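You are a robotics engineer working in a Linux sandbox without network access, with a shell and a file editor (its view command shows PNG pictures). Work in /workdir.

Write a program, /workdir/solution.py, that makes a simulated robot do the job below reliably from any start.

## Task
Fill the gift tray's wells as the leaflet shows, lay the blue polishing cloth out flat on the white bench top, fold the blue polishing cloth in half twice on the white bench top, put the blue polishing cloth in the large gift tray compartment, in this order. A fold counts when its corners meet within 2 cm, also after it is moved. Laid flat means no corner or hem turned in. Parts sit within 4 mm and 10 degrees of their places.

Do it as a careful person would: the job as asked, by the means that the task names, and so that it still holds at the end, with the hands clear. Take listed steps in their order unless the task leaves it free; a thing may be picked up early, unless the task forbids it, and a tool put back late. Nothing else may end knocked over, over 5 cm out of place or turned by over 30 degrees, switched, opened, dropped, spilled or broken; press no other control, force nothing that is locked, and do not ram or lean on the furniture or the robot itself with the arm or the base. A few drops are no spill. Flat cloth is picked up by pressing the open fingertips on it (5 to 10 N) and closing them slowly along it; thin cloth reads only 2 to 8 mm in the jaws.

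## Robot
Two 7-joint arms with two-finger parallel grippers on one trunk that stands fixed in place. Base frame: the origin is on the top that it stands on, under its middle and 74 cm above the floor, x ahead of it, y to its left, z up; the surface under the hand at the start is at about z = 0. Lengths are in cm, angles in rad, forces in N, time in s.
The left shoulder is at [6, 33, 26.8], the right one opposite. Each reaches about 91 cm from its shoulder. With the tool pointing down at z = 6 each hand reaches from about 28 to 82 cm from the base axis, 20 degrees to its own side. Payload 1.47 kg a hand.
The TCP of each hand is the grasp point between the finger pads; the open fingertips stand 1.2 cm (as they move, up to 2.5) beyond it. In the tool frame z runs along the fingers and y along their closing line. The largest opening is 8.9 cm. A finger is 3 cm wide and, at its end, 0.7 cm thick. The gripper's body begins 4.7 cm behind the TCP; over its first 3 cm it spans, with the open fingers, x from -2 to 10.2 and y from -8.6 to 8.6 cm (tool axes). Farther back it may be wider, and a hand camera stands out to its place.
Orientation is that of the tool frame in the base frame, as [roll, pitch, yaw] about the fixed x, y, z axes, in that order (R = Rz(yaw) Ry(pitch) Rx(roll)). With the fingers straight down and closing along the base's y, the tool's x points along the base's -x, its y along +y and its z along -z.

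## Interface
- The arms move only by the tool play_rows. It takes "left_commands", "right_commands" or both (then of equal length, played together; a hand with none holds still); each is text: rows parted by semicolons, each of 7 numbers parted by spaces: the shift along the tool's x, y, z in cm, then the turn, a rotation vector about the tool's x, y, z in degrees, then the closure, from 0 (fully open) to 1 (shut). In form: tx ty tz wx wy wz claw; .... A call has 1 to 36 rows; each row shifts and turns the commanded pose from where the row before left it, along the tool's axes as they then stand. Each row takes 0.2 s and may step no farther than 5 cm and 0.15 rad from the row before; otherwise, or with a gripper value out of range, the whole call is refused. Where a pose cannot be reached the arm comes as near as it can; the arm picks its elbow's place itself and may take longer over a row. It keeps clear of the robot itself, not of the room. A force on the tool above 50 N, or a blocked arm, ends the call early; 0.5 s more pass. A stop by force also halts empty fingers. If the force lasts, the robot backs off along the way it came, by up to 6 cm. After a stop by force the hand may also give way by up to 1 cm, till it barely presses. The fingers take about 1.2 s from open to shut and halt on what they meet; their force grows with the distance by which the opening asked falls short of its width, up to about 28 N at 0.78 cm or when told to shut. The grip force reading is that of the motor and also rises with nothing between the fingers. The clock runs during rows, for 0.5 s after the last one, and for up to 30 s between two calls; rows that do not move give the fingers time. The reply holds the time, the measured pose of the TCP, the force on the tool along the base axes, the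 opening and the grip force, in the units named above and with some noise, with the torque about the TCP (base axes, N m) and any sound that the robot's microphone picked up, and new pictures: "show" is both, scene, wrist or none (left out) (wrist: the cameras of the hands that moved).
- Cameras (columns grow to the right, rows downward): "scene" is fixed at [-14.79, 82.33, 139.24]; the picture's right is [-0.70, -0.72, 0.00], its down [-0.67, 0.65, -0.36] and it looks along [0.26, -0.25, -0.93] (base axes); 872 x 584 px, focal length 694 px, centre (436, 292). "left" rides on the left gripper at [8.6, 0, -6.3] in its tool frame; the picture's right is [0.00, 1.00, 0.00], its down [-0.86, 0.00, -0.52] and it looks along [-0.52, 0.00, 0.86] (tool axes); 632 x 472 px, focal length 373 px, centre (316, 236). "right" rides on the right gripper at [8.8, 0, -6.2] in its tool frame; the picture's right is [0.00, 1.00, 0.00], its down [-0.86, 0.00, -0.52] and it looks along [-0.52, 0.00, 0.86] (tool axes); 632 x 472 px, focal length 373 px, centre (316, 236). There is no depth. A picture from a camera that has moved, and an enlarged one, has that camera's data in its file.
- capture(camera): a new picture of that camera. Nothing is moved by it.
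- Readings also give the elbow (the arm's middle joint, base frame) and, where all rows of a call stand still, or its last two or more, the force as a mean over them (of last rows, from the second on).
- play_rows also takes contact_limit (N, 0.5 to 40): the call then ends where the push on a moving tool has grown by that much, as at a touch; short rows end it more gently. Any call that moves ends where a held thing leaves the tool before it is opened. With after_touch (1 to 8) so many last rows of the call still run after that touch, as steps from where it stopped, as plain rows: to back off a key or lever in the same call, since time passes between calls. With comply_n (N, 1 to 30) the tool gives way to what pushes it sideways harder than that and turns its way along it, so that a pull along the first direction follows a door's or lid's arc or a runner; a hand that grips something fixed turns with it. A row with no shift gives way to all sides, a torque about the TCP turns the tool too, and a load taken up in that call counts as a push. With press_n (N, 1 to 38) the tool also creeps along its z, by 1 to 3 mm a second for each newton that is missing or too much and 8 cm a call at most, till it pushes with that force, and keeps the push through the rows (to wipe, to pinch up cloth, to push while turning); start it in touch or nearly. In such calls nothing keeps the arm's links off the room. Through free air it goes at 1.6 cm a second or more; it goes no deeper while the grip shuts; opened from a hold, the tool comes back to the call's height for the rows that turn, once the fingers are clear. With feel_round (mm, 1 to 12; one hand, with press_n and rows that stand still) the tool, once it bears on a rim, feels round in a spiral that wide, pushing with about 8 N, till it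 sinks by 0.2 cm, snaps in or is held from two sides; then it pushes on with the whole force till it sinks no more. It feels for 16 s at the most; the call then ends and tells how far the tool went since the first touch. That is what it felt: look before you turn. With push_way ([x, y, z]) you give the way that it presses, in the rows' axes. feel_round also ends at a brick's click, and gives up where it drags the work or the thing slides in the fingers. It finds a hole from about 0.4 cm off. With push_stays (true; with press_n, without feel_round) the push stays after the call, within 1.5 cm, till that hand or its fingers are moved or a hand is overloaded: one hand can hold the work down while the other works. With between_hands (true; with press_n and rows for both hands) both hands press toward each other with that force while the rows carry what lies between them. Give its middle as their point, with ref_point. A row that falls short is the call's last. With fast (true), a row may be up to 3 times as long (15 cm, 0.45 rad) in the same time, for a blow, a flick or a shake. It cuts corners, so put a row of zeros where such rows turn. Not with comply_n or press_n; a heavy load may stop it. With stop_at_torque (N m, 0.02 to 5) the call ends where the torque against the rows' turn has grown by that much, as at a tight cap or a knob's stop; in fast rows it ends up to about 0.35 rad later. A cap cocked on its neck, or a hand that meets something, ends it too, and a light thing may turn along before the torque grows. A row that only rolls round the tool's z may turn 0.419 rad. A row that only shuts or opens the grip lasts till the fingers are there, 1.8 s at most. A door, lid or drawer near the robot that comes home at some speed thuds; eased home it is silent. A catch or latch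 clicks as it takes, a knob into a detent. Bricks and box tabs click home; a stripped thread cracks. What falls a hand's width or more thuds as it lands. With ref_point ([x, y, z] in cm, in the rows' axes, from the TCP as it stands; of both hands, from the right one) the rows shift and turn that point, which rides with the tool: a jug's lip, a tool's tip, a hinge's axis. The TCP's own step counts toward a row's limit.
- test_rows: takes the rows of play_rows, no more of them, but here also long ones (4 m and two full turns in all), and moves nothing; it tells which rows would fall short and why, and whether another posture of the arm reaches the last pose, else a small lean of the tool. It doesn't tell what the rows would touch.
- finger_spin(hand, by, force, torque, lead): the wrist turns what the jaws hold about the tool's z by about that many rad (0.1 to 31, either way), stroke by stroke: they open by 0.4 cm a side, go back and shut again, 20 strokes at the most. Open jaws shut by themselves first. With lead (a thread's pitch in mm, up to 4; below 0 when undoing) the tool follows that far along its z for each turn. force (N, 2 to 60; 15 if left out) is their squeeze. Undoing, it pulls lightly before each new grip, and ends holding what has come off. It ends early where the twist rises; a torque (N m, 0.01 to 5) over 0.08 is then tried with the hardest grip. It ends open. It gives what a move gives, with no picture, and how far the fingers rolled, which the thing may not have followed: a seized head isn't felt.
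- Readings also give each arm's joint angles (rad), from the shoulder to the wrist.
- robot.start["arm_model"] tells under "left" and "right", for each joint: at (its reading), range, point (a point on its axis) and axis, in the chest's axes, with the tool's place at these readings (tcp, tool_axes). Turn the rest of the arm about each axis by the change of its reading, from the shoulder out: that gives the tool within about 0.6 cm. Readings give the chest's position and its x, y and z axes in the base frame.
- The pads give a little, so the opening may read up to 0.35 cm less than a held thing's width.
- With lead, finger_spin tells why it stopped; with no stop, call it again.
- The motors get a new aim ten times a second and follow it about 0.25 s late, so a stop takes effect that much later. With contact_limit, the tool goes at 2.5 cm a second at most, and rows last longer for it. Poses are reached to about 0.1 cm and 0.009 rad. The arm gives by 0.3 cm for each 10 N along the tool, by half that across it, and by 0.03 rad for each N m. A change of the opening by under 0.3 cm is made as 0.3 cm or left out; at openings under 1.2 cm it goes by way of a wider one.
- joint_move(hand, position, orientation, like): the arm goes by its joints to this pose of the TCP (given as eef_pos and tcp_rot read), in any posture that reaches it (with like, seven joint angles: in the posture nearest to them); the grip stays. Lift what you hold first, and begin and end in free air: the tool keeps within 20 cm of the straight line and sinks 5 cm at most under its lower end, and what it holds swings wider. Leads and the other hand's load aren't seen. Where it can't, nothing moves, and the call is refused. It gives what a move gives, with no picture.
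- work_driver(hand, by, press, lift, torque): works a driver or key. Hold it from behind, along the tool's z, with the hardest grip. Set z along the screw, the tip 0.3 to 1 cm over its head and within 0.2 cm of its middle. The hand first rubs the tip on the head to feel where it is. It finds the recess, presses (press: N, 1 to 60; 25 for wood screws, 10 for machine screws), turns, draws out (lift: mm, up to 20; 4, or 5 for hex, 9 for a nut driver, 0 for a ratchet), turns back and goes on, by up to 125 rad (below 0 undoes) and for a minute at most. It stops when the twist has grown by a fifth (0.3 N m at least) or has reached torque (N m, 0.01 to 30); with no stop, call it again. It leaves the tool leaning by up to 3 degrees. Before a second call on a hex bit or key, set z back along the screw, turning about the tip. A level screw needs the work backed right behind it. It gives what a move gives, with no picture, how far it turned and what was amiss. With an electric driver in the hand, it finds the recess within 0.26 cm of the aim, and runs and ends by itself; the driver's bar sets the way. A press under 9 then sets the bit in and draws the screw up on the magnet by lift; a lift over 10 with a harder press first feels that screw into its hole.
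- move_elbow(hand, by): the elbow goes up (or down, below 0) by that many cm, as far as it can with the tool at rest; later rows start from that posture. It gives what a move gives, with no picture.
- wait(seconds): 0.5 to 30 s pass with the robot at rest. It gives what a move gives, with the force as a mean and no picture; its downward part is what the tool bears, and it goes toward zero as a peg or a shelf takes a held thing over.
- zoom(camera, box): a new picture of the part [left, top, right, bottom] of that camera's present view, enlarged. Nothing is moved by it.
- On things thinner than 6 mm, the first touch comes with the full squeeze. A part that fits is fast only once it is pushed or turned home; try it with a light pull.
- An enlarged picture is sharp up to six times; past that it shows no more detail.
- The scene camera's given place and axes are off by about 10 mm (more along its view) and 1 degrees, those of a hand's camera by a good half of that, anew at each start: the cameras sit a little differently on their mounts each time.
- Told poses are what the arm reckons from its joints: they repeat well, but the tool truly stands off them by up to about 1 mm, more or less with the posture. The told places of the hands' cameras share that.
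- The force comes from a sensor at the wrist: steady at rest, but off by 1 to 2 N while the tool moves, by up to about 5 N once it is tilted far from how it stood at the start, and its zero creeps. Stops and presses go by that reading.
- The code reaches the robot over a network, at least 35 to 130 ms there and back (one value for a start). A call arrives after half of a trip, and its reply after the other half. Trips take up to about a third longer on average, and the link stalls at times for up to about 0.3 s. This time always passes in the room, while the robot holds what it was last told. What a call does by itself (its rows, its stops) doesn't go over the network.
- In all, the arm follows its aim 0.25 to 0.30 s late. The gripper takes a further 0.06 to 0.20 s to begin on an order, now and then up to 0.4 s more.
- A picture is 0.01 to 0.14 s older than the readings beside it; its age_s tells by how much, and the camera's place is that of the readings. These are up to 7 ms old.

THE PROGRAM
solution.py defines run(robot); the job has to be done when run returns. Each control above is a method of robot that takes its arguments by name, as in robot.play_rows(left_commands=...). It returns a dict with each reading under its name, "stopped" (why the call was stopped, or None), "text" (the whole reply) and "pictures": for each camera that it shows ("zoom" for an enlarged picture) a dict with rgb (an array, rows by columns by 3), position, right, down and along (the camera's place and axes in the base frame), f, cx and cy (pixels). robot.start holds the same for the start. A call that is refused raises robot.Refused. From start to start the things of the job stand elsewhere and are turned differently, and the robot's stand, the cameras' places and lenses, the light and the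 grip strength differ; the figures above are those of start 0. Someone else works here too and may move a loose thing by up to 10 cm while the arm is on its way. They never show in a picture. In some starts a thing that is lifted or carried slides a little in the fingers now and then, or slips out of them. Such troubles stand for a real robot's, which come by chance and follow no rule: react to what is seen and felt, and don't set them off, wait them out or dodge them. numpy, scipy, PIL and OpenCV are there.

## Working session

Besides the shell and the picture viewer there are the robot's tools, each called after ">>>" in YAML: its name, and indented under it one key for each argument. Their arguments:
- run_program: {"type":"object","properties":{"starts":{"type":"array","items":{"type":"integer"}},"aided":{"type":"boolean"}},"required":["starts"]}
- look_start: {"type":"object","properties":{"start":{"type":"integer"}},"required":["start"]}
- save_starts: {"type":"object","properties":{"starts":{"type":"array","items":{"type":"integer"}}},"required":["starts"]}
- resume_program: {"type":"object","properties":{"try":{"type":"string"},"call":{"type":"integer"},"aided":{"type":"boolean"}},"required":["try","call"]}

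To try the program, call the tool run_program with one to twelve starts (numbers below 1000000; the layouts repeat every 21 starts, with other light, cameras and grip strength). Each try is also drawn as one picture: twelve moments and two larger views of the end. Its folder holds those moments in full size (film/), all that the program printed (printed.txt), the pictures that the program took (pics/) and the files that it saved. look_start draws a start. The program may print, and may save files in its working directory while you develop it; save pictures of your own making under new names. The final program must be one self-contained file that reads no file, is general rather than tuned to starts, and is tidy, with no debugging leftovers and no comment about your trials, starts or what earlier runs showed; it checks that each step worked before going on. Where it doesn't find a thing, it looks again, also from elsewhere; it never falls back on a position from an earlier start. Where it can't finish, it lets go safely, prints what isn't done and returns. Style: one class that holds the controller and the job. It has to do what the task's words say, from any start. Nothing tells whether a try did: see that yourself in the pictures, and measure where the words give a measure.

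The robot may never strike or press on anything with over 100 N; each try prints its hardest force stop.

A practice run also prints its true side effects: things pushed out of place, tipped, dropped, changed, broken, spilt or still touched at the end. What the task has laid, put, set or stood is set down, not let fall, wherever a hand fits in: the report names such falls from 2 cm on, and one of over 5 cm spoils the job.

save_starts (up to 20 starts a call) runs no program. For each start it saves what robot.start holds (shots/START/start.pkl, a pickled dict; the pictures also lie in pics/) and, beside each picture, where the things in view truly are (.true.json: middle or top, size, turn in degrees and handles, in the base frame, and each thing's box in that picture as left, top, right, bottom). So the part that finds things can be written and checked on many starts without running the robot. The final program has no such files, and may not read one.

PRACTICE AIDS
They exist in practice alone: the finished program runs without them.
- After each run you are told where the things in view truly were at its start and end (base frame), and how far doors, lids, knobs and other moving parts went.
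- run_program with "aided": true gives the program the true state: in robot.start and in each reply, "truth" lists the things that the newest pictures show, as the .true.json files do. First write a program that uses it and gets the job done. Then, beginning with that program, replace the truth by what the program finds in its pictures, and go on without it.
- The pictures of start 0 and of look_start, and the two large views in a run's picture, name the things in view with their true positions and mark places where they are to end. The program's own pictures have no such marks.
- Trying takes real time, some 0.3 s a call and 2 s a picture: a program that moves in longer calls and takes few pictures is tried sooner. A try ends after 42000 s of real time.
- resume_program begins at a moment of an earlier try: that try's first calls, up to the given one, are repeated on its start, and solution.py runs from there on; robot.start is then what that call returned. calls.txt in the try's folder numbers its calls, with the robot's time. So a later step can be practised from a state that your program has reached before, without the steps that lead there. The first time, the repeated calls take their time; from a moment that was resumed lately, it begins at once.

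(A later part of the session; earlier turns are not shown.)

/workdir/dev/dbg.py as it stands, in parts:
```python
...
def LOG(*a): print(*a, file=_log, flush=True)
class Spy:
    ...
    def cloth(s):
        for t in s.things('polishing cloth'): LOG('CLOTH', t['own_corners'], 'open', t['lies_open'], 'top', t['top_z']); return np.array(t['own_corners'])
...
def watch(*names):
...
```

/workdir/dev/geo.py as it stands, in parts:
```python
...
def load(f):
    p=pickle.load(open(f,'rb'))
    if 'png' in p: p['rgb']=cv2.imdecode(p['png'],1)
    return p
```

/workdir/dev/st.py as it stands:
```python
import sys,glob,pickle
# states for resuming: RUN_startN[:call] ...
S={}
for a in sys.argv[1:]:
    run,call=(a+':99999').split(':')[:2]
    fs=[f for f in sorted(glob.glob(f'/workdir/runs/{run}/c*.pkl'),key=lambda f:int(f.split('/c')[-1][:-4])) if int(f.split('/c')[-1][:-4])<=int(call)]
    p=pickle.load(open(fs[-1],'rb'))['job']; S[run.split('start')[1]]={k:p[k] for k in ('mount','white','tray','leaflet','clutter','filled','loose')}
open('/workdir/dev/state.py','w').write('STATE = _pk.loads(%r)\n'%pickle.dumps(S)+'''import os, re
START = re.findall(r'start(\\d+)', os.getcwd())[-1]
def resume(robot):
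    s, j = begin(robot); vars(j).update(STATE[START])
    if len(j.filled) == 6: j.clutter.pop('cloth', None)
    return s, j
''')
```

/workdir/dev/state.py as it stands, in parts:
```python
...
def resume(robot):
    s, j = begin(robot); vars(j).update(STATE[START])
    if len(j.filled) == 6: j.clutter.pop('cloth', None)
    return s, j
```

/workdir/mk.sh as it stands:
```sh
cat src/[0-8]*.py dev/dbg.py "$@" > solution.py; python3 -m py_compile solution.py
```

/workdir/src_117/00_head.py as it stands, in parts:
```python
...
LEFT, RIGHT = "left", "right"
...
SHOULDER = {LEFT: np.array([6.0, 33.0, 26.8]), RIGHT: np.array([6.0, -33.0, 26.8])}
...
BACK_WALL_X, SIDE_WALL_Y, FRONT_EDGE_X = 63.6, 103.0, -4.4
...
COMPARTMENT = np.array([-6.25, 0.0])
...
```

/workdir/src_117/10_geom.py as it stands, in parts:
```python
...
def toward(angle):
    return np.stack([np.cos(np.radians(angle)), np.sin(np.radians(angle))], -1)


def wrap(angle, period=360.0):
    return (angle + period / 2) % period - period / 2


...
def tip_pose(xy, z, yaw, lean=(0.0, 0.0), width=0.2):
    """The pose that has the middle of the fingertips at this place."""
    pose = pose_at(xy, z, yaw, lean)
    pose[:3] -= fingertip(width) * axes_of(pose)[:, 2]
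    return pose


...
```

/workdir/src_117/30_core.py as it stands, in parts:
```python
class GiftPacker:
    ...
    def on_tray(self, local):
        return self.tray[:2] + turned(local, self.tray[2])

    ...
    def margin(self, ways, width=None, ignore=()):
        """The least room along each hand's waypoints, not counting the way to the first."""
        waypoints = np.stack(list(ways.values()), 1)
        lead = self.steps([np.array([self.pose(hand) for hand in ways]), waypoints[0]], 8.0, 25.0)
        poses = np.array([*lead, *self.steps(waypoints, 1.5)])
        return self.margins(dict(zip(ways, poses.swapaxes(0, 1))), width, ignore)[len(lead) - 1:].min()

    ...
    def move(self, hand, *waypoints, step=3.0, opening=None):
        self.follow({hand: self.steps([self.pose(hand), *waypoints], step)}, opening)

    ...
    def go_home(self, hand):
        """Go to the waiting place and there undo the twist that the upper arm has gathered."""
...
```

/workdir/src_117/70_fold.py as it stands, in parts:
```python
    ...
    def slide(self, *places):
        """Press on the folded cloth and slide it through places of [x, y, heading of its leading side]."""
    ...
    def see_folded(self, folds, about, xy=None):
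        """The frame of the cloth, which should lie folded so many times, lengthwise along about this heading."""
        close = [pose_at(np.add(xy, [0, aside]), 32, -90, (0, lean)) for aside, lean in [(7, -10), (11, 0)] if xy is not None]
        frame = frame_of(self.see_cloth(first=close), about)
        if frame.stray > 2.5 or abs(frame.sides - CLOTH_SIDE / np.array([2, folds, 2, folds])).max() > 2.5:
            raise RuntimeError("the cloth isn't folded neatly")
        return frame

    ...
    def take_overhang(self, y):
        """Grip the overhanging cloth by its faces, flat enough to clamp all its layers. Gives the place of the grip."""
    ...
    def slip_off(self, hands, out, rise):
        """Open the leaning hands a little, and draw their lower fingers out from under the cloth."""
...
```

```bash
cd /workdir && grep -n "^#3\(4[89]\|5[0-4]\)" runs/117_start95/log.txt | cut -c1-110; grep -n "^#3\(7[7-9]\|8[0-4]\)" runs/117_start98/log.txt | cut -c1-110
cat > dev/e51.py <<'E'
def stows(j, near, arcs, side=2.3):
    y = j.take_overhang(near[1] + side)[1]
    j.move(LEFT, *(tip_pose((x, y + aside), z, -98, (-70, 0)) for x, aside, z in [(-3, 0, 6), (2, 1, 12), (6, 6, 16)]), step=2.5)
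    out = toward(j.tray[2] + 180); way = None
    for name, arc in arcs.items():
        if way: j.move(LEFT, *way[::-1], step=2.0)
        way = [tip_pose(j.on_tray(COMPARTMENT + [x, y - near[1]]), z, j.tray[2] + yaw, lean * out) for x, z, yaw, lean in arc]
        LOG('NOTE', name, '%.1f' % j.margin({LEFT: way}))
        j.move(LEFT, way[0])
        j.move(LEFT, *way[1:], step=1.5)
        j.robot.capture(camera=LEFT); j.robot.cloth()
    j.slip_off([LEFT], out, 1.6 if arc[-1][3] > 55 else 3.0)
    j.robot.capture(camera=LEFT); j.robot.cloth()
ARCS = {
 'now': [(8, 16, -98, 70), (8.5, 12.5, -98, 70), (5, 11, -98, 70), (1, 9, -98, 70), (-3, 6, -94, 70), (-5.6, 3.2, -90, 70)],
 'far': [(11, 16, -98, 70), (11, 13, -98, 70), (8, 10.5, -98, 70), (3, 7.5, -98, 70), (-2, 4.5, -94, 70), (-5.6, 3.2, -90, 70)],
 'steep': [(9, 16, -98, 70), (9.5, 12, -98, 70), (7, 9.5, -98, 70), (3, 6, -98, 70), (-1.5, 3, -94, 70), (-5.6, 3.0, -90, 70)],
 'low': [(8, 16, -98, 70), (8.5, 12.5, -98, 70), (5, 11, -98, 70), (1, 9, -98, 70), (-3, 5, -94, 60), (-6.2, 1.8, -90, 45)],
 'steeplow': [(9, 16, -98, 70), (9.5, 12, -98, 70), (7, 9.5, -98, 70), (3, 6, -98, 70), (-1.5, 2.6, -94, 60), (-3.5, 1.8, -90, 50), (-6.2, 1.8, -90, 45)],
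 'now2': [(8, 16, -98, 70), (8.5, 12.5, -98, 70), (5, 11, -98, 70), (1, 9, -98, 70), (-3, 6, -94, 70), (-5.6, 3.2, -90, 70)],
 'upright': [(10, 16, -90, 30), (10, 13, -90, 30), (7, 10.5, -90, 30), (3, 7, -90, 35), (-1.5, 3.6, -90, 45), (-3.5, 1.8, -90, 45), (-6.2, 1.8, -90, 45)],
}
@guarded
def run(robot):
    s, j = resume(robot)
    frame = j.see_folded(2, 0, (3, 49)); near = frame.corners[:2].mean(0) - frame.sides[1::2].mean() * toward(frame.heading)
    stows(j, near, ARCS)
E
python3 dev/st.py 117_start98:380 117_start95:351 105_start81:335 105_start85:368; sh mk.sh dev/state.py dev/e51.py
```

```text
349:#348 [900s t=632] slide>lift_off>steer l [  0.3   50.96   6.97 -90.13  17.42  22.62] z=6.97 F=[ 0.6 -0.8 -
350:#349 [902s t=635] go_home>travel>move l [  32.05   58.03   23.95 -134.68    0.15    0.02] z=23.95 F=[ 0.1 
351:#350 [904s t=637] look_from>travel>move l [  2.83  57.41  31.99 -90.35  -0.26  -9.91] z=31.99 F=[ 0.4 -0.5
352:#352 cap left pack_cloth>slide_to_edge>see_folded>see_cloth>look_from>look
354:#353 [907s t=641] go_home>travel>move l [  31.85   58.12   24.01 -134.68   -0.02    0.1 ] z=24.01 F=[ 0.3 
356:#354 [910s t=644] take_overhang>travel>move l [-13.96  52.46   9.21 -90.09 -59.91   0.37] z=9.21 F=[ 0.7 -
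372:#377 [971s t=696] slide>lift_off>steer l [  0.24  50.98   7.03 -89.88  17.48  22.7 ] z=7.03 F=[ 0.   0.2 -
373:#378 [973s t=699] go_home>travel>move l [  31.88   58.05   24.06 -135.02    0.06    0.51] z=24.06 F=[-0.6 
374:#379 [975s t=702] look_from>travel>move l [  2.98  57.29  31.95 -90.27   0.04 -10.43] z=31.95 F=[-1.  -0.1
375:#381 cap left pack_cloth>slide_to_edge>see_folded>see_cloth>look_from>look
377:#382 [978s t=706] go_home>travel>move l [  32.01   58.09   24.15 -134.62   -0.15    0.31] z=24.15 F=[-0.5 
379:#383 [981s t=710] take_overhang>travel>move l [-14.01  52.6    9.14 -90.23 -59.91  -0.03] z=9.14 F=[-0.6  
380:#384 [982s t=711] lay_in_tray>take_overhang>move l [-14.32  52.52   1.5  -89.8  -78.24   0.05] z=1.5 F=[-1
```

>>> resume_program:
  try: "105_start85"
  call: 368
  aided: true

```text
start 85: the program ran to its end; ended at 742 s after 16 calls; force stops 0; side effects: gift tray is still touched; polishing cloth is still touched; picture: runs/119_start85/film.png
truly, at the start (base frame, cm): gift tray middle [14.2, 76.0, 1.1], turned -89.0 degrees; napkin ring middle [31.1, 48.4, 1.4], turned -72.0 degrees; thimble middle [28.2, 27.5, 1.4], turned -91.0 degrees; napkin ring middle [28.0, 58.0, 1.4], turned -84.0 degrees; pill pot middle [35.2, 41.5, 1.6], turned -100.0 degrees; polish phial middle [37.7, 49.7, 2.6], turned -80.0 degrees; brooch mount middle [18.0, 93.5, 1.3], turned -98.0 degrees; blue polishing cloth middle [19.5, 44.7, 1.6], its own corners [[13.7, 49.4, 0.1], [9.6, 43.4, 1.0], [29.2, 41.0, 0.1], [22.7, 53.4, 0.1]], 26% lying open; white bench top top [29.6, 19.2, 0.0], turned -90.0 degrees; large gift tray compartment top [8.0, 75.9, 0.4], turned -89.0 degrees; yellow t-shirt middle [19.9, -7.1, 3.2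], its own corners (two of the hem, then the upper outer ends) [[12.0, -7.5, 0.1], [19.2, -6.7, 0.1], [24.8, -16.9, 0.1], [14.4, 0.6, 0.1]], the middle of its top edge [28.3, -9.3, 0.5], 20% lying open
truly, at the end (base frame, cm): gift tray middle [11.7, 75.9, 1.1], turned -90.0 degrees; napkin ring middle [18.3, 82.5, 1.9], turned -74.0 degrees; thimble middle [18.3, 76.1, 1.9], turned -31.0 degrees; napkin ring middle [18.4, 69.6, 1.9], turned -102.0 degrees; pill pot middle [24.4, 82.5, 2.1], turned 170.0 degrees; polish phial middle [24.4, 76.1, 3.1], turned -77.0 degrees; brooch mount middle [24.4, 69.7, 1.8], turned -90.0 degrees; blue polishing cloth middle [8.4, 76.3, 2.4], its own corners [[14.8, 83.0, 1.1], [13.5, 82.5, 0.6], [15.2, 83.4, 1.8], [11.3, 80.7, 0.7]], 24% lying open; white bench top top [29.6, 19.2, 0.0], turned -90.0 degrees; large gift tray compartment top [5.4, 75.9, 0.4], turned -90.0 degrees; yellow t-shirt middle [19.9, -7.1, 3.2], its own corners (two of the hem, then the upper outer ends) [[12.0, -7.5, 0.1], [19.2, -6.7, 0.1], [24.8, -16.9, 0.1], [14.4, 0.6, 0.1]], the middle of its top edge [28.3, -9.3, 0.5], 20% lying open
FAIL RuntimeError('the left hand fell short of its goal')
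```

>>> resume_program:
  try: "117_start98"
  call: 382
  aided: true

```text
start 98: the program ran to its end; ended at 742 s after 16 calls; force stops 0; side effects: gift tray is still touched; polishing cloth is still touched; picture: runs/120_start98/film.png
truly, at the start (base frame, cm): gift tray middle [14.9, 71.1, 1.1], turned -92.0 degrees; napkin ring middle [36.1, 49.4, 1.4], turned -109.0 degrees; thimble middle [30.4, 24.3, 1.4], turned -89.0 degrees; napkin ring middle [36.3, 67.4, 1.4], turned -83.0 degrees; pill pot middle [30.3, 31.7, 1.6], turned -124.0 degrees; polish phial middle [35.7, 58.0, 2.6], turned -80.0 degrees; brooch mount middle [3.9, 86.7, 1.3], turned -104.0 degrees; blue polishing cloth middle [19.5, 44.7, 1.6], its own corners [[13.6, 49.4, 0.1], [9.6, 43.4, 1.0], [29.2, 41.0, 0.1], [22.7, 53.4, 0.1]], 26% lying open; white bench top top [29.6, 19.2, 0.0], turned -90.0 degrees; large gift tray compartment top [8.7, 71.3, 0.4], turned -92.0 degrees; yellow t-shirt middle [19.9, -7.1, 3.2], its own corners (two of the hem, then the upper outer ends) [[12.0, -7.5, 0.1], [19.2, -6.7, 0.1], [24.8, -16.9, 0.1], [14.4, 0.6, 0.1]], the middle of its top edge [28.3, -9.3, 0.5], 20% lying open
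truly, at the end (base frame, cm): gift tray middle [12.4, 71.0, 1.1], turned -93.0 degrees; napkin ring middle [19.4, 77.0, 1.9], turned -124.0 degrees; thimble middle [19.1, 70.7, 1.9], turned -105.0 degrees; napkin ring middle [18.8, 64.2, 1.9], turned -99.0 degrees; pill pot middle [25.5, 76.8, 2.1], turned 130.0 degrees; polish phial middle [25.1, 70.3, 3.1], turned -81.0 degrees; brooch mount middle [24.9, 64.0, 1.8], turned -93.0 degrees; blue polishing cloth middle [9.4, 71.9, 2.1], its own corners [[16.1, 78.7, 0.8], [14.5, 79.0, 0.6], [15.8, 78.3, 2.1], [15.5, 78.4, 1.9]], 23% lying open; white bench top top [29.6, 19.2, 0.0], turned -90.0 degrees; large gift tray compartment top [6.2, 71.3, 0.4], turned -93.0 degrees; yellow t-shirt middle [19.9, -7.1, 3.2], its own corners (two of the hem, then the upper outer ends) [[12.0, -7.5, 0.1], [19.2, -6.7, 0.1], [24.8, -16.9, 0.1], [14.4, 0.6, 0.1]], the middle of its top edge [28.3, -9.3, 0.5], 20% lying open
FAIL RuntimeError('the left hand fell short of its goal')
```

```bash
cd /workdir && python3 dev/sz.py 105 '119_*'; python3 dev/sz.py 117 '120_*'
```

```text
119_start85 shsh
 bu [-0.7  0.3 -0.4  0.7] v [-0.0 -0.5  0.6 -0.0] z [ 0.1  0.1  0.7  0.7] G 1.5
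NOTE now -0.1
  u [ 4.7  6.1  5.6  5.7] v [ 7.4  7.3  7.3  7.5] z [ 0.6  0.6  1.2  1.8] G 1.6 [-5.7  2.1  3.2]
NOTE far -0.1
    !! RAISE the left hand fell short of its goal run>run>stows>move>follow
FAIL Traceback (most recent call last):
120_start98 shsh
 bu [-0.7  0.3 -0.2  0.6] v [ 0.3  0.1  0.0 -0.4] z [ 0.1  0.1  0.9  1.0] G 1.7
NOTE now -0.1
  u [ 2.4  6.6  6.2  6.6] v [ 7.1  7.5  7.0  6.9] z [ 0.6  0.6  1.5  1.7] G 4.4 [-5.6  2.4  3.2]
NOTE far -0.1
    !! RAISE the left hand fell short of its goal run>run>stows>move>follow
FAIL Traceback (most recent call last):
```

```bash
cd /workdir && cat dev/fp.py; ls runs/120_start98 runs/119_start85; cat > tmp/m.py <<'E'
import sys,pickle,cv2,numpy as np
ims=[]
for f in sys.argv[2:]:
    im=cv2.imdecode(pickle.load(open('/workdir/runs/'+f+'.pkl','rb'))['png'],1)[...,::-1]; im=(255*(im/255)**0.7).astype(np.uint8).copy(); cv2.putText(im,f,(3,16),0,0.55,(0,0,255),2); ims.append(cv2.resize(im,(632,472)))
n=int(sys.argv[1]); ims+=[0*ims[0]]*(-len(ims)%n)
cv2.imwrite('/workdir/tmp/a.png',np.vstack([np.hstack(ims[i:i+n]) for i in range(0,len(ims),n)]))
E
grep "cap.*lay_in" runs/117_start98/log.txt
```

```text
exec(open('/workdir/dev/off.py').read())
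# pictures after the last spread: RUN_start regex cols width
import re
ims=[]
for d in sorted(glob.glob(f'/workdir/runs/{sys.argv[1]}')):
  for f in sorted(glob.glob(d+'/c*.pkl'),key=lambda f:int(f.split('/c')[-1][:-4])):
    w=pickle.load(open(f,'rb'))['who']
    if re.search(sys.argv[2],w):
        im=load(f)['rgb'][...,::-1].copy(); cv2.putText(im,d.split('start')[-1]+' '+f.split('/')[-1][:-4],(5,30),0,1,(0,0,255),2); ims.append(im)
montage(ims,int(sys.argv[3]),int(sys.argv[4]),'/workdir/tmp/a.png')
runs/119_start85:
c003.pkl
c013.pkl
calls.txt
film
film.png
log.txt
pics
printed.txt
solution.py

runs/120_start98:
c003.pkl
c013.pkl
calls.txt
film
film.png
log.txt
pics
printed.txt
solution.py
#385 cap left pack_cloth>lay_in_tray>take_overhang>move
#390 cap left work>pack_cloth>lay_in_tray>move
#392 cap left work>pack_cloth>lay_in_tray>move
#394 cap left work>pack_cloth>lay_in_tray>move
#401 cap left pack_cloth>lay_in_tray>pat>move
#405 cap left pack_cloth>lay_in_tray>pat>move
#409 cap left pack_cloth>lay_in_tray>pat>move
```

```bash
cd /workdir && python3 tmp/m.py 2 117_start98/c392 117_start98/c394 120_start98/c013 119_start85/c013
```

```text
(no output)
```

View /workdir/tmp/a.png

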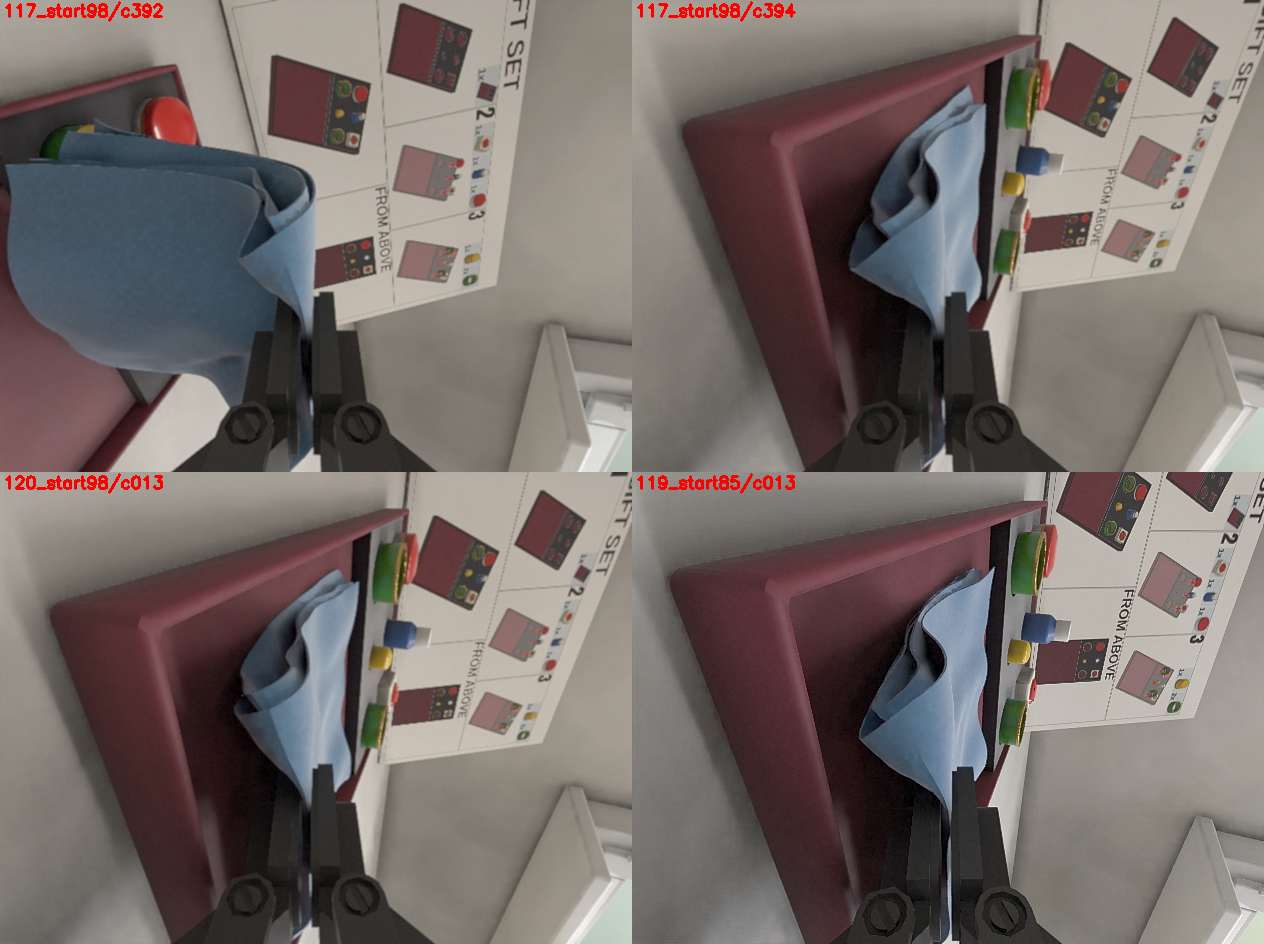

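```bash
cd /workdir && sed -n '/^def cloth_cells/,$p' src/20_vis.py; grep -n "def " src/20_vis.py; for s in 98; do grep -n "fold_across>pat\|survey" runs/117_start$s/log.txt | tail -8 | cut -c1-100; done
```

```text
def cloth_cells(view):
    """Cell by cell of the bench: 1 where the view shows blue, -1 where it shows none, else 0."""
    return top_view(view, np.sign(view.blue - 0.15) * view.clear, [30.0, 42.0], 54, 0.3, 0.12)


def shape_of(mask, places):
    """A patch of cloth as it lies: its outline, its area and points all over it."""
    contour = max(cv2.findContours(mask, cv2.RETR_EXTERNAL, cv2.CHAIN_APPROX_NONE)[0], key=len)
    outline, points = under(places, contour[:, 0]), places[mask > 0]
    return SimpleNamespace(outline=outline, points=points, middle=points.mean(0), area=area(outline))


def tip_of(cloth, reach):
    """The outline's point of greatest reach, and the heading from there into the cloth."""
    xy = cloth.outline[reach.argmax()]
    return SimpleNamespace(xy=xy, inward=heading(cloth.points[length(cloth.points - xy) < 5.0].mean(0) - xy))


def corners_of(cloth, about=LANE[2]):
    """The cloth's four outermost tips: far left, far right, near right, near left."""
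    turn = about + wrap(cv2.minAreaRect(np.float32(cloth.outline))[2] - about, 90)
    return [tip_of(cloth, cloth.outline @ toward(turn + angle)) for angle in (45, -45, -135, 135)]


def frame_of(cloth, about=LANE[2]):
    """The quadrilateral along the cloth's four sides, and how far the outline strays from it."""
    tips, lines = np.array([tip.xy for tip in corners_of(cloth, about)]), []
    for a, b in zip(tips, np.roll(tips, -1, 0)):
        side = cloth.outline[length(cloth.outline - np.linspace(a, b, 25)[3:-3, None]).argmin(1)]
        dx, dy, x, y = cv2.fitLine(np.float32(side), cv2.DIST_L1, 0, 0.01, 0.01).ravel()
        lines.append([dy, -dx, dx * y - dy * x])
    meetings = np.cross(lines, np.roll(lines, 1, 0))
    corners = meetings[:, :2] / (meetings[:, 2:] + 1e-9)
    gaps = length(cloth.outline - np.vstack([corners, resampled(corners, 200)])[:, None])
    return SimpleNamespace(corners=corners, middle=corners.mean(0), sides=length(corners - np.roll(corners, -1, 0)),
                           heading=heading([1, 1, -1, -1] @ corners), skew=np.ptp(length(corners[:2] - corners[2:])),
                           stray=max(gaps.min(0).max(), gaps.min(1).max()))


def hem_flaws(cloth, turn):
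    """Where the hem that lies this way is turned in, from its narrow end on: the places to reach, and what it lacks."""
    frame = frame_of(cloth)
    way = frame.heading + turn
    along, across = turned(cloth.outline, -way).T
    _, low, high, _ = np.sort(frame.corners @ toward(way + 90))
    stations = np.linspace(low + 2.2, high - 2.2, 5)
    ends = along[np.argsort(abs(across - stations[:, None]))[:, :16]]
    lacks, edges = CLOTH_SIDE - np.ptp(ends, axis=1), turned(np.c_[ends.max(1), stations], way)
    lacks *= lacks.min() + ends.max() - ends.max(1) > lacks / 2
    flaws = [SimpleNamespace(xy=edge + lack * toward(way), inward=way + 180, lack=lack) for lack, edge in zip(lacks, edges) if lack > 1.0]
    return flaws[::1 if lacks[0] < lacks[-1] else -1]


def corner_flaw(cloth, way, most=np.inf):
    """The place that the corner pointing this way should reach, and what it lacks: the blunter it is, the wider its end."""
    along, across = turned(cloth.points, -way).T
    end = along > along.max() - 2.0
    lack = min(end.mean() * cloth.area / 4 - 1, most)
    return SimpleNamespace(xy=turned([along.max() + lack, across[end].mean()], way), inward=way + 180, lack=lack)
3:def contrast(a, b):
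8:def camera_of(view, mount):
14:def to_pixels(view, points):
20:def to_level(view, pixels, z, mount=None):
28:def sample(view, image, points):
34:def under(image, pixels):
38:def at_height(xy, z):
42:def resampled(polygon, count):
50:def outlines(view, strength, level, convex=False):
59:def area(points):
63:def robust_fit(errors, guess):
72:def grid(low, high, step):
76:def best_match(images, points, weights, low, high):
78:    def rated(poses):
94:def border(corners, shift):
102:def darkness(view):
106:def find_leaflet(views):
115:def find_tray(views):
126:def well_sightings(views, tray, wells):
142:def well_errors(sightings, tray, mount=None):
151:def part_colour(view, kind):
160:def part_errors(view, part, pixels, xy, floor):
167:    def distance(profile):
180:def stands_out(view, kind, pixels):
186:def brooch_heading(view, xy, floor):
196:def top_view(view, image, middle, half, z, cell=0.2):
203:def largest_patch(mask):
208:def heap_cylinders(view, mask, height):
218:def cloth_cells(view):
223:def shape_of(mask, places):
230:def tip_of(cloth, reach):
236:def corners_of(cloth, about=LANE[2]):
242:def frame_of(cloth, about=LANE[2]):
257:def hem_flaws(cloth, turn):
271:def corner_flaw(cloth, way, most=np.inf):
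9:#13 cap left work>find_bearings>survey>look_from>look
349:#353 [913s t=653] pack_cloth>fold_across>pat>lower l [ 20.79  50.45   2.89 -89.59   0.21  -0.17]
350:#354 [917s t=654] fold_across>pat>move l [ 20.82  50.48   7.36 -90.1    0.21  -0.11] z=7.36 F=[-
352:#356 [928s t=660] pack_cloth>fold_across>pat>lower l [ 20.85  55.58   2.89 -90.1    0.09   0.29]
353:#357 [931s t=662] fold_across>pat>move l [ 20.86  55.63   7.49 -90.1   -0.32  -0.23] z=7.49 F=[-
362:#366 cap left work>pack_cloth>survey>look_from>look
364:#369 cap left work>pack_cloth>survey>look_from>look
366:#372 cap left work>pack_cloth>survey>look_from>look
```

```bash
cd /workdir && cat > dev/e52.py <<'E'
def corner_to_edge(self, frame):
    foot = SHOULDER[LEFT][1] + 6.3
    y = min(foot + 11.0, (foot + min(self.on_tray([-16.25, -10.0])[1], self.on_tray([-5.0, -10.0])[1])) / 2)
    for tried in range(8):
        turn = wrap(135 - frame.heading); goal = np.array([FRONT_EDGE_X - 3.9 + 10.2, y - 0.7])
        LOG('NOTE', frame.middle, frame.heading, frame.sides)
        if abs(turn) < 7 and (abs(frame.middle - goal) < np.array([0.5, 1.5]) * (1 + tried / 6)).all():
            return frame
        step = np.clip(turn, -60, 60); goal = goal if step == turn else [13, y - 0.7]
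        self.slide([*frame.middle, 180 - step], [*goal, 180])
        frame = self.see_folded(2, frame.heading + step, np.add(goal, [3, 0]))
def stow(self, frame, way=225):
    y = self.take_overhang(frame.corners[0][1])[1]
    self.move(LEFT, *(tip_pose((x, y + aside), z, -90, lean) for x, aside, z, lean in [(-3, 0, 5, (-60, 0)), (2, 1, 11, (-38, 0)), (6, 4, 16, (-20, 5)), (8, 9, 22, (-10, 10))]), step=2.0)
    out = toward(self.tray[2] + way)
    arc = [(11.5, 22, 0), (11.5, 18.5, 5), (6, 16.5, 20), (1, 13, 35), (-3.5, 7.5, 45), (-5.8, 3.5, 45), (-6.6, 1.9, 45)]
    poses = [tip_pose(self.on_tray(COMPARTMENT) - d * out, z, self.tray[2] + way - 270, lean * out) for d, z, lean in arc]
    LOG('MARGIN', self.margin({LEFT: poses}))
    self.move(LEFT, poses[0])
    self.move(LEFT, *poses[1:], step=1.5)
    self.slip_off([LEFT], out, 1.8)
    self.go_home(LEFT)
@guarded
def run(robot):
    s, j = resume(robot); watch('stow>move')
    frame = j.see_folded(2, 0, (3, 49))
    j.slide([*frame.middle, 180], [14, frame.middle[1], 180])
    frame = corner_to_edge(j, j.see_folded(2, 0, (16, 49)))
    stow(j, frame)
    j.see_folded(2, j.tray[2], j.on_tray(COMPARTMENT))
E
sh mk.sh dev/state.py dev/e52.py
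```

```text
(no output)
```

>>> resume_program:
  try: "117_start98"
  call: 382
  aided: true

```text
start 98: the program ran to its end; ended at 832 s after 62 calls; force stops 0; side effects: none; picture: runs/121_start98/film.png
truly, at the start (base frame, cm): gift tray middle [14.9, 71.1, 1.1], turned -92.0 degrees; napkin ring middle [36.1, 49.4, 1.4], turned -109.0 degrees; thimble middle [30.4, 24.3, 1.4], turned -89.0 degrees; napkin ring middle [36.3, 67.4, 1.4], turned -83.0 degrees; pill pot middle [30.3, 31.7, 1.6], turned -124.0 degrees; polish phial middle [35.7, 58.0, 2.6], turned -80.0 degrees; brooch mount middle [3.9, 86.7, 1.3], turned -104.0 degrees; blue polishing cloth middle [19.5, 44.7, 1.6], its own corners [[13.6, 49.4, 0.1], [9.6, 43.4, 1.0], [29.2, 41.0, 0.1], [22.7, 53.4, 0.1]], 26% lying open; white bench top top [29.6, 19.2, 0.0], turned -90.0 degrees; large gift tray compartment top [8.7, 71.3, 0.4], turned -92.0 degrees; yellow t-shirt middle [19.9, -7.1, 3.2], its own corners (two of the hem, then the upper outer ends) [[12.0, -7.5, 0.1], [19.2, -6.7, 0.1], [24.8, -16.9, 0.1], [14.4, 0.6, 0.1]], the middle of its top edge [28.3, -9.3, 0.5], 20% lying open
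truly, at the end (base frame, cm): gift tray middle [15.0, 71.0, 1.1], turned -92.0 degrees; napkin ring middle [21.9, 77.2, 1.9], turned -123.0 degrees; thimble middle [21.7, 70.8, 1.9], turned -104.0 degrees; napkin ring middle [21.4, 64.4, 1.9], turned -99.0 degrees; pill pot middle [27.9, 77.0, 2.1], turned 131.0 degrees; polish phial middle [27.7, 70.5, 3.1], turned -80.0 degrees; brooch mount middle [27.5, 64.3, 1.8], turned -92.0 degrees; blue polishing cloth middle [8.7, 71.1, 0.8], its own corners [[1.5, 64.1, 0.6], [2.3, 64.1, 0.6], [1.6, 64.6, 1.3], [2.2, 64.2, 1.3]], 26% lying open; white bench top top [29.6, 19.2, 0.0], turned -90.0 degrees; large gift tray compartment top [8.8, 71.2, 0.4], turned -92.0 degrees; yellow t-shirt middle [19.9, -7.1, 3.2], its own corners (two of the hem, then the upper outer ends) [[12.0, -7.5, 0.1], [19.2, -6.7, 0.1], [24.8, -16.9, 0.1], [14.4, 0.6, 0.1]], the middle of its top edge [28.3, -9.3, 0.5], 20% lying open; leaflet middle [51.5, 63.0, 13.3], turned -90.0 degrees
```

```bash
cd /workdir && python3 dev/sz.py 117 '121_*'; python3 dev/fp.py 121_start98 . 4 400
```

```text
121_start98 shsh
 bu [-0.7  0.3 -0.2  0.6] v [ 0.3  0.1  0.0 -0.4] z [ 0.1  0.1  0.9  1.0] G 1.7
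 bu [-0.8  0.3 -0.1  0.7] v [ 0.3  0.2 -0.0 -0.4] z [ 0.1  0.1  0.8  0.9] G 1.8
NOTE [14.03 50.4 ] 0.0 [14.64 14.74 14.65 14.61]
 bu [-0.5  0.1 -0.1  0.5] v [-0.5  0.3 -0.2  0.3] z [ 0.1  0.1  0.9  1.0] G 1.6
NOTE [12.96 49.45] 55.19360836336038 [14.31 14.91 14.69 14.87]
 bu [ 0.1 -0.2  0.1 -0.1] v [-0.7  0.3 -0.1  0.5] z [ 0.1  0.1  0.8  1.0] G 1.5
NOTE [12.91 49.93] 109.4241295874445 [14.32 14.79 14.83 14.74]
 bu [ 0.6 -0.0 -0.0 -0.4] v [-0.6  0.2 -0.1  0.4] z [-0.8 -1.0  0.3  0.4] G 1.9
NOTE [ 2.1  49.72] 135.11437734606972 [14.28 14.71 14.76 14.8 ]
MARGIN -0.8035862733356329
 bu [ 0.4 -0.4  0.3 -0.3] v [-0.2 -0.2 -0.0  0.3] z [ 0.6  0.6  1.3  1.3] G 1.1
```

View /workdir/tmp/a.png

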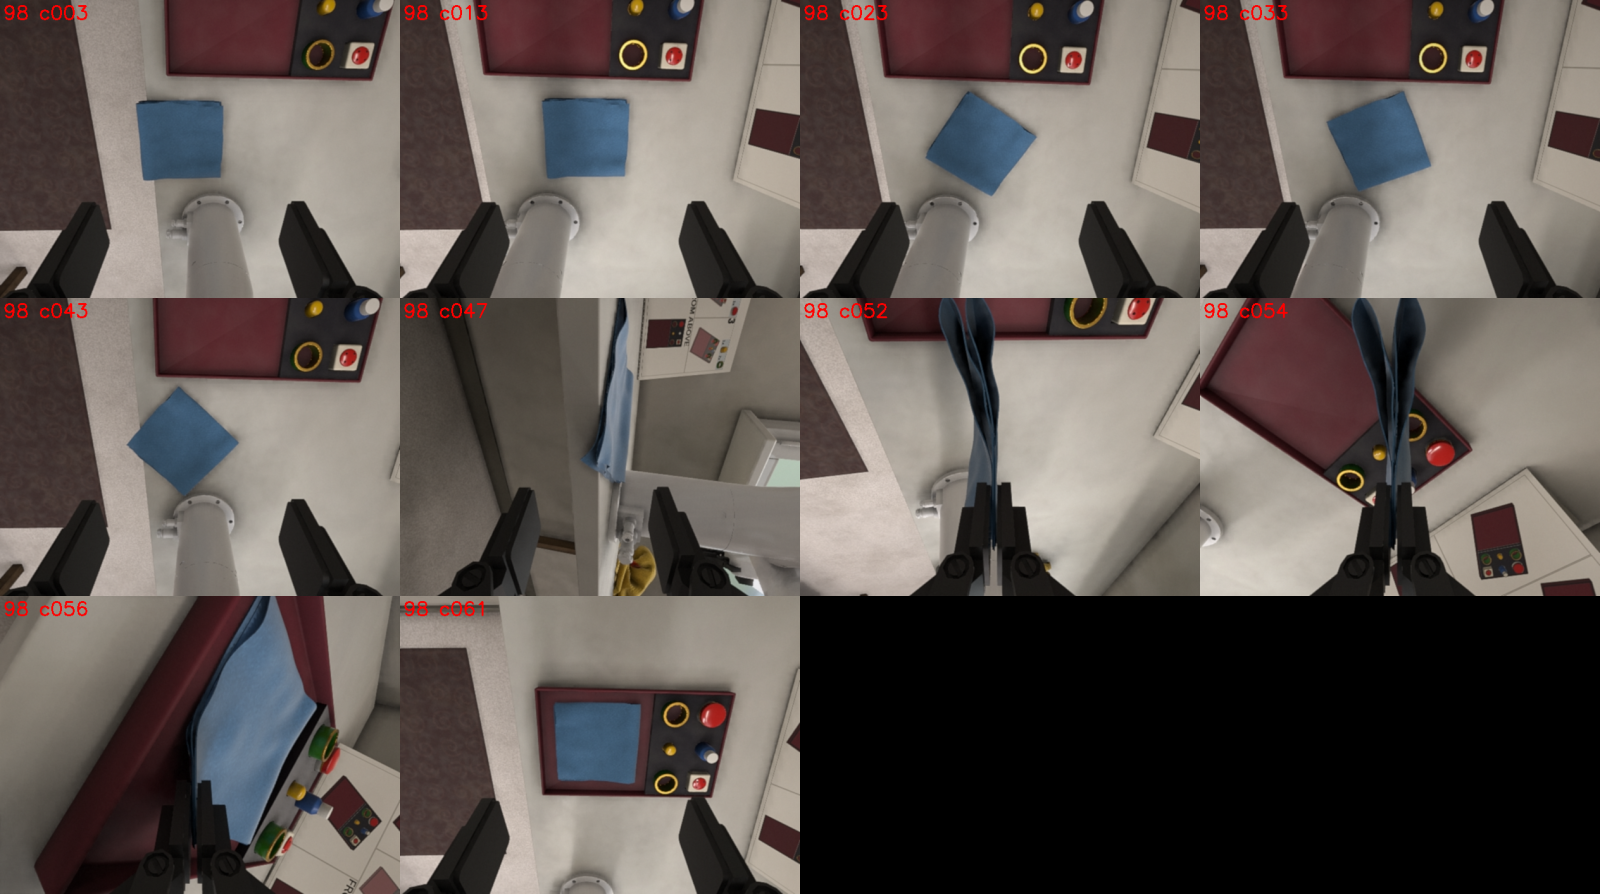

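>>> resume_program:
  try: "105_start85"
  call: 368
  aided: true

```text
start 85: the program ran to its end; ended at 827 s after 63 calls; force stops 0; side effects: none; picture: runs/122_start85/film.png
truly, at the start (base frame, cm): gift tray middle [14.2, 76.0, 1.1], turned -89.0 degrees; napkin ring middle [31.1, 48.4, 1.4], turned -72.0 degrees; thimble middle [28.2, 27.5, 1.4], turned -91.0 degrees; napkin ring middle [28.0, 58.0, 1.4], turned -84.0 degrees; pill pot middle [35.2, 41.5, 1.6], turned -100.0 degrees; polish phial middle [37.7, 49.7, 2.6], turned -80.0 degrees; brooch mount middle [18.0, 93.5, 1.3], turned -98.0 degrees; blue polishing cloth middle [19.5, 44.7, 1.6], its own corners [[13.7, 49.4, 0.1], [9.6, 43.4, 1.0], [29.2, 41.0, 0.1], [22.7, 53.4, 0.1]], 26% lying open; white bench top top [29.6, 19.2, 0.0], turned -90.0 degrees; large gift tray compartment top [8.0, 75.9, 0.4], turned -89.0 degrees; yellow t-shirt middle [19.9, -7.1, 3.2], its own corners (two of the hem, then the upper outer ends) [[12.0, -7.5, 0.1], [19.2, -6.7, 0.1], [24.8, -16.9, 0.1], [14.4, 0.6, 0.1]], the middle of its top edge [28.3, -9.3, 0.5], 20% lying open
truly, at the end (base frame, cm): gift tray middle [14.3, 76.0, 1.1], turned -89.0 degrees; napkin ring middle [20.8, 82.6, 1.9], turned -74.0 degrees; thimble middle [20.8, 76.2, 1.9], turned -31.0 degrees; napkin ring middle [21.0, 69.7, 1.9], turned -102.0 degrees; pill pot middle [26.9, 82.6, 2.1], turned 170.0 degrees; polish phial middle [27.0, 76.2, 3.1], turned -77.0 degrees; brooch mount middle [27.0, 69.8, 1.8], turned -89.0 degrees; blue polishing cloth middle [7.9, 75.7, 1.0], its own corners [[0.8, 69.2, 0.6], [1.7, 68.9, 0.6], [1.2, 68.7, 1.4], [2.0, 68.4, 1.2]], 25% lying open; white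 bench top top [29.6, 19.2, 0.0], turned -90.0 degrees; large gift tray compartment top [8.0, 75.9, 0.4], turned -89.0 degrees; yellow t-shirt middle [19.9, -7.1, 3.2], its own corners (two of the hem, then the upper outer ends) [[12.0, -7.5, 0.1], [19.2, -6.7, 0.1], [24.8, -16.9, 0.1], [14.4, 0.6, 0.1]], the middle of its top edge [28.3, -9.3, 0.5], 20% lying open; leaflet middle [52.3, 75.8, 13.3], turned -93.0 degrees
```

>>> resume_program:
  try: "105_start81"
  call: 335
  aided: true

```text
start 81: the program ran to its end; ended at 794 s after 64 calls; force stops 0; side effects: none; picture: runs/123_start81/film.png
truly, at the start (base frame, cm): gift tray middle [14.7, 68.6, 1.1], turned -81.0 degrees; napkin ring middle [48.5, 38.5, 1.4], turned -78.0 degrees; thimble middle [37.7, 27.0, 1.4], turned -66.0 degrees; napkin ring middle [36.2, 68.7, 1.4], turned -73.0 degrees; pill pot middle [38.9, 44.3, 1.6], turned -122.0 degrees; polish phial middle [30.5, 49.9, 2.6], turned -78.0 degrees; brooch mount middle [13.7, 90.0, 1.3], turned -102.0 degrees; blue polishing cloth middle [19.5, 44.7, 1.6], its own corners [[13.7, 49.4, 0.1], [9.6, 43.4, 1.0], [29.2, 41.0, 0.1], [22.7, 53.4, 0.1]], 26% lying open; white bench top top [29.6, 19.2, 0.0], turned -90.0 degrees; large gift tray compartment top [8.5, 67.6, 0.4], turned -81.0 degrees; yellow t-shirt middle [19.9, -7.1, 3.2], its own corners (two of the hem, then the upper outer ends) [[12.0, -7.5, 0.1], [19.2, -6.7, 0.1], [24.8, -16.9, 0.1], [14.4, 0.6, 0.1]], the middle of its top edge [28.3, -9.3, 0.5], 20% lying open
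truly, at the end (base frame, cm): gift tray middle [14.7, 68.6, 1.1], turned -81.0 degrees; napkin ring middle [22.2, 63.3, 1.9], turned -77.0 degrees; thimble middle [21.2, 69.6, 1.9], turned -66.0 degrees; napkin ring middle [20.3, 75.9, 1.9], turned -103.0 degrees; pill pot middle [26.3, 76.8, 2.1], turned 179.0 degrees; polish phial middle [27.3, 70.6, 3.1], turned -64.0 degrees; brooch mount middle [28.2, 64.2, 1.8], turned -81.0 degrees; blue polishing cloth middle [8.3, 67.7, 1.0], its own corners [[2.9, 59.7, 0.6], [3.2, 59.6, 0.6], [3.1, 59.9, 1.6], [3.4, 59.9, 1.3]], 24% lying open; white bench top top [29.6, 19.2, 0.0], turned -90.0 degrees; large gift tray compartment top [8.5, 67.6, 0.4], turned -81.0 degrees; yellow t-shirt middle [19.9, -7.1, 3.2], its own corners (two of the hem, then the upper outer ends) [[12.0, -7.5, 0.1], [19.2, -6.7, 0.1], [24.8, -16.9, 0.1], [14.4, 0.6, 0.1]], the middle of its top edge [28.3, -9.3, 0.5], 20% lying open; leaflet middle [50.6, 73.0, 13.3], turned -89.0 degrees
```

```bash
cd /workdir && python3 dev/sz.py 105 '122_*' '123_*'; python3 dev/fp.py '12[23]_*' 'stow|run>see_folded' 6 300; grep "stow" runs/12[123]_*/log.txt | grep "grip\|slip" | cut -c1-220
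```

```text
122_start85 shsh
 bu [-0.7  0.3 -0.4  0.7] v [-0.0 -0.5  0.6 -0.0] z [ 0.1  0.1  0.7  0.7] G 1.5
 bu [-0.7  0.2 -0.4  0.8] v [-0.0 -0.5  0.6 -0.0] z [ 0.1  0.1  0.7  0.6] G 1.5
NOTE [13.77 50.24] 0.11687760348681381 [15.18 14.83 14.33 14.58]
 bu [-0.2  0.7 -0.6  0.2] v [-0.5 -0.1 -0.0  0.6] z [ 0.1  0.1  0.7  0.7] G 1.4
NOTE [12.93 49.38] 54.08838937293969 [14.99 15.39 14.28 14.52]
 bu [ 0.4  0.4 -0.4 -0.5] v [-0.4  0.5 -0.5  0.3] z [ 0.1  0.1  0.7  0.6] G 1.4
NOTE [13.03 49.57] 109.80082466591786 [15.09 15.07 14.59 14.59]
 bu [ 0.6  0.2 -0.2 -0.7] v [-0.2  0.7 -0.6  0.1] z [-0.6 -0.6 -0.1  0.1] G 1.5
NOTE [ 2.1  49.75] 134.3836856858201 [14.97 14.97 14.62 14.65]
MARGIN -0.767462248468191
 bu [ 0.3 -0.6  0.6 -0.2] v [ 0.1  0.4 -0.4 -0.1] z [ 0.6  0.6  1.2  1.4] G 1.6
123_start81 shsh
 bu [-0.2 -0.0 -0.2  0.5] v [ 0.1  0.1  0.0 -0.4] z [ 0.1  0.1  0.8  1.2] G 1.4
 bu [-0.2 -0.1 -0.2  0.6] v [ 0.1  0.1  0.1 -0.4] z [ 0.1  0.1  0.8  1.1] G 1.4
NOTE [13.8  47.82] 0.0 [14.52 14.64 14.52 14.64]
 bu [-0.2 -0.1 -0.1  0.5] v [-0.1  0.0 -0.1  0.2] z [ 0.1  0.1  0.8  1.2] G 1.4
NOTE [12.91 46.99] 56.143110529305304 [14.49 14.54 14.59 14.94]
 bu [ 0.1 -0.0  0.1 -0.0] v [-0.2 -0.0 -0.1  0.3] z [ 0.1  0.1  0.8  1.2] G 1.2
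NOTE [12.74 47.  ] 111.11461837364097 [14.71 14.66 14.7  14.22]
 bu [ 0.3 -0.1  0.1 -0.3] v [-0.1  0.1 -0.1  0.1] z [-0.7 -0.5  0.2  0.8] G 1.6
NOTE [ 2.34 47.13] 136.8908623498125 [14.69 14.35 13.74 14.65]
MARGIN -2.2356234021575387
 bu [ 0.1 -0.2  0.2 -0.0] v [-0.2 -0.1  0.1  0.1] z [ 0.6  0.6  1.3  1.6] G 1.0
runs/121_start98/log.txt:#49 [122s t=804] stow>take_overhang>grip l [ -7.77  49.71   0.72 -90.26 -78.13  -0.21] z=0.72 F=[-5.3 -1.3  1.3] M=[-1. -8. -7.] w=0.36,g=23.7 q3,7=-2.2,-0.7
runs/121_start98/log.txt:#50 [128s t=805] stow>take_overhang>grip l [ -7.77  49.71   0.72 -90.26 -78.13  -0.21] z=0.72 F=[-5.1 -1.2  1.5] M=[-1. -5. -7.] w=0.36,g=24.6 q3,7=-2.2,-0.7
runs/121_start98/log.txt:#57 [198s t=822] stow>slip_off l [ -0.04  63.08   9.82 -46.63 -32.6  -30.62] z=9.82 F=[-1.5 -0.3 -0.4] M=[  5. -19.  -8.] w=1.84,g=0.0 q3,7=-1.2,-0.3
runs/122_start85/log.txt:#49 [142s t=796] stow>take_overhang>grip l [ -7.64  49.5    0.72 -89.99 -78.01  -0.02] z=0.72 F=[-2.6  0.9  3.8] M=[  7. -39.   6.] w=0.37,g=27.9 q3,7=-2.2,-0.8
runs/122_start85/log.txt:#50 [148s t=797] stow>take_overhang>grip l [ -7.64  49.5    0.72 -89.99 -78.01  -0.02] z=0.72 F=[-2.3  0.8  3.6] M=[  7. -41.   8.] w=0.37,g=28.2 q3,7=-2.2,-0.8
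runs/122_start85/log.txt:#57 [221s t=815] stow>slip_off l [ -0.17  67.13   9.96 -43.53 -30.94 -32.38] z=9.96 F=[-0.1  0.   0.1] M=[  7. -13.   5.] w=1.79,g=0.1 q3,7=-0.9,-0.7
runs/123_start81/log.txt:#50 [248s t=759] stow>take_overhang>grip l [ -7.75  46.89   0.7  -90.16 -77.9   -0.18] z=0.7 F=[-4.7 -0.3  0. ] M=[  5.   1. -14.] w=0.43,g=8.6 q3,7=-2.3,-0.9
runs/123_start81/log.txt:#51 [254s t=760] stow>take_overhang>grip l [ -7.75  46.89   0.7  -90.16 -77.9   -0.18] z=0.7 F=[-4.9 -0.2  0.2] M=[  4.   3. -15.] w=0.43,g=9.0 q3,7=-2.3,-0.9
runs/123_start81/log.txt:#58 [331s t=779] stow>slip_off l [  1.53  57.93   9.86 -36.18 -26.5  -36.45] z=9.86 F=[-0.3  0.6  0.1] M=[-7. -3. -7.] w=1.76,g=0.0 q3,7=-1.3,-1.9
```

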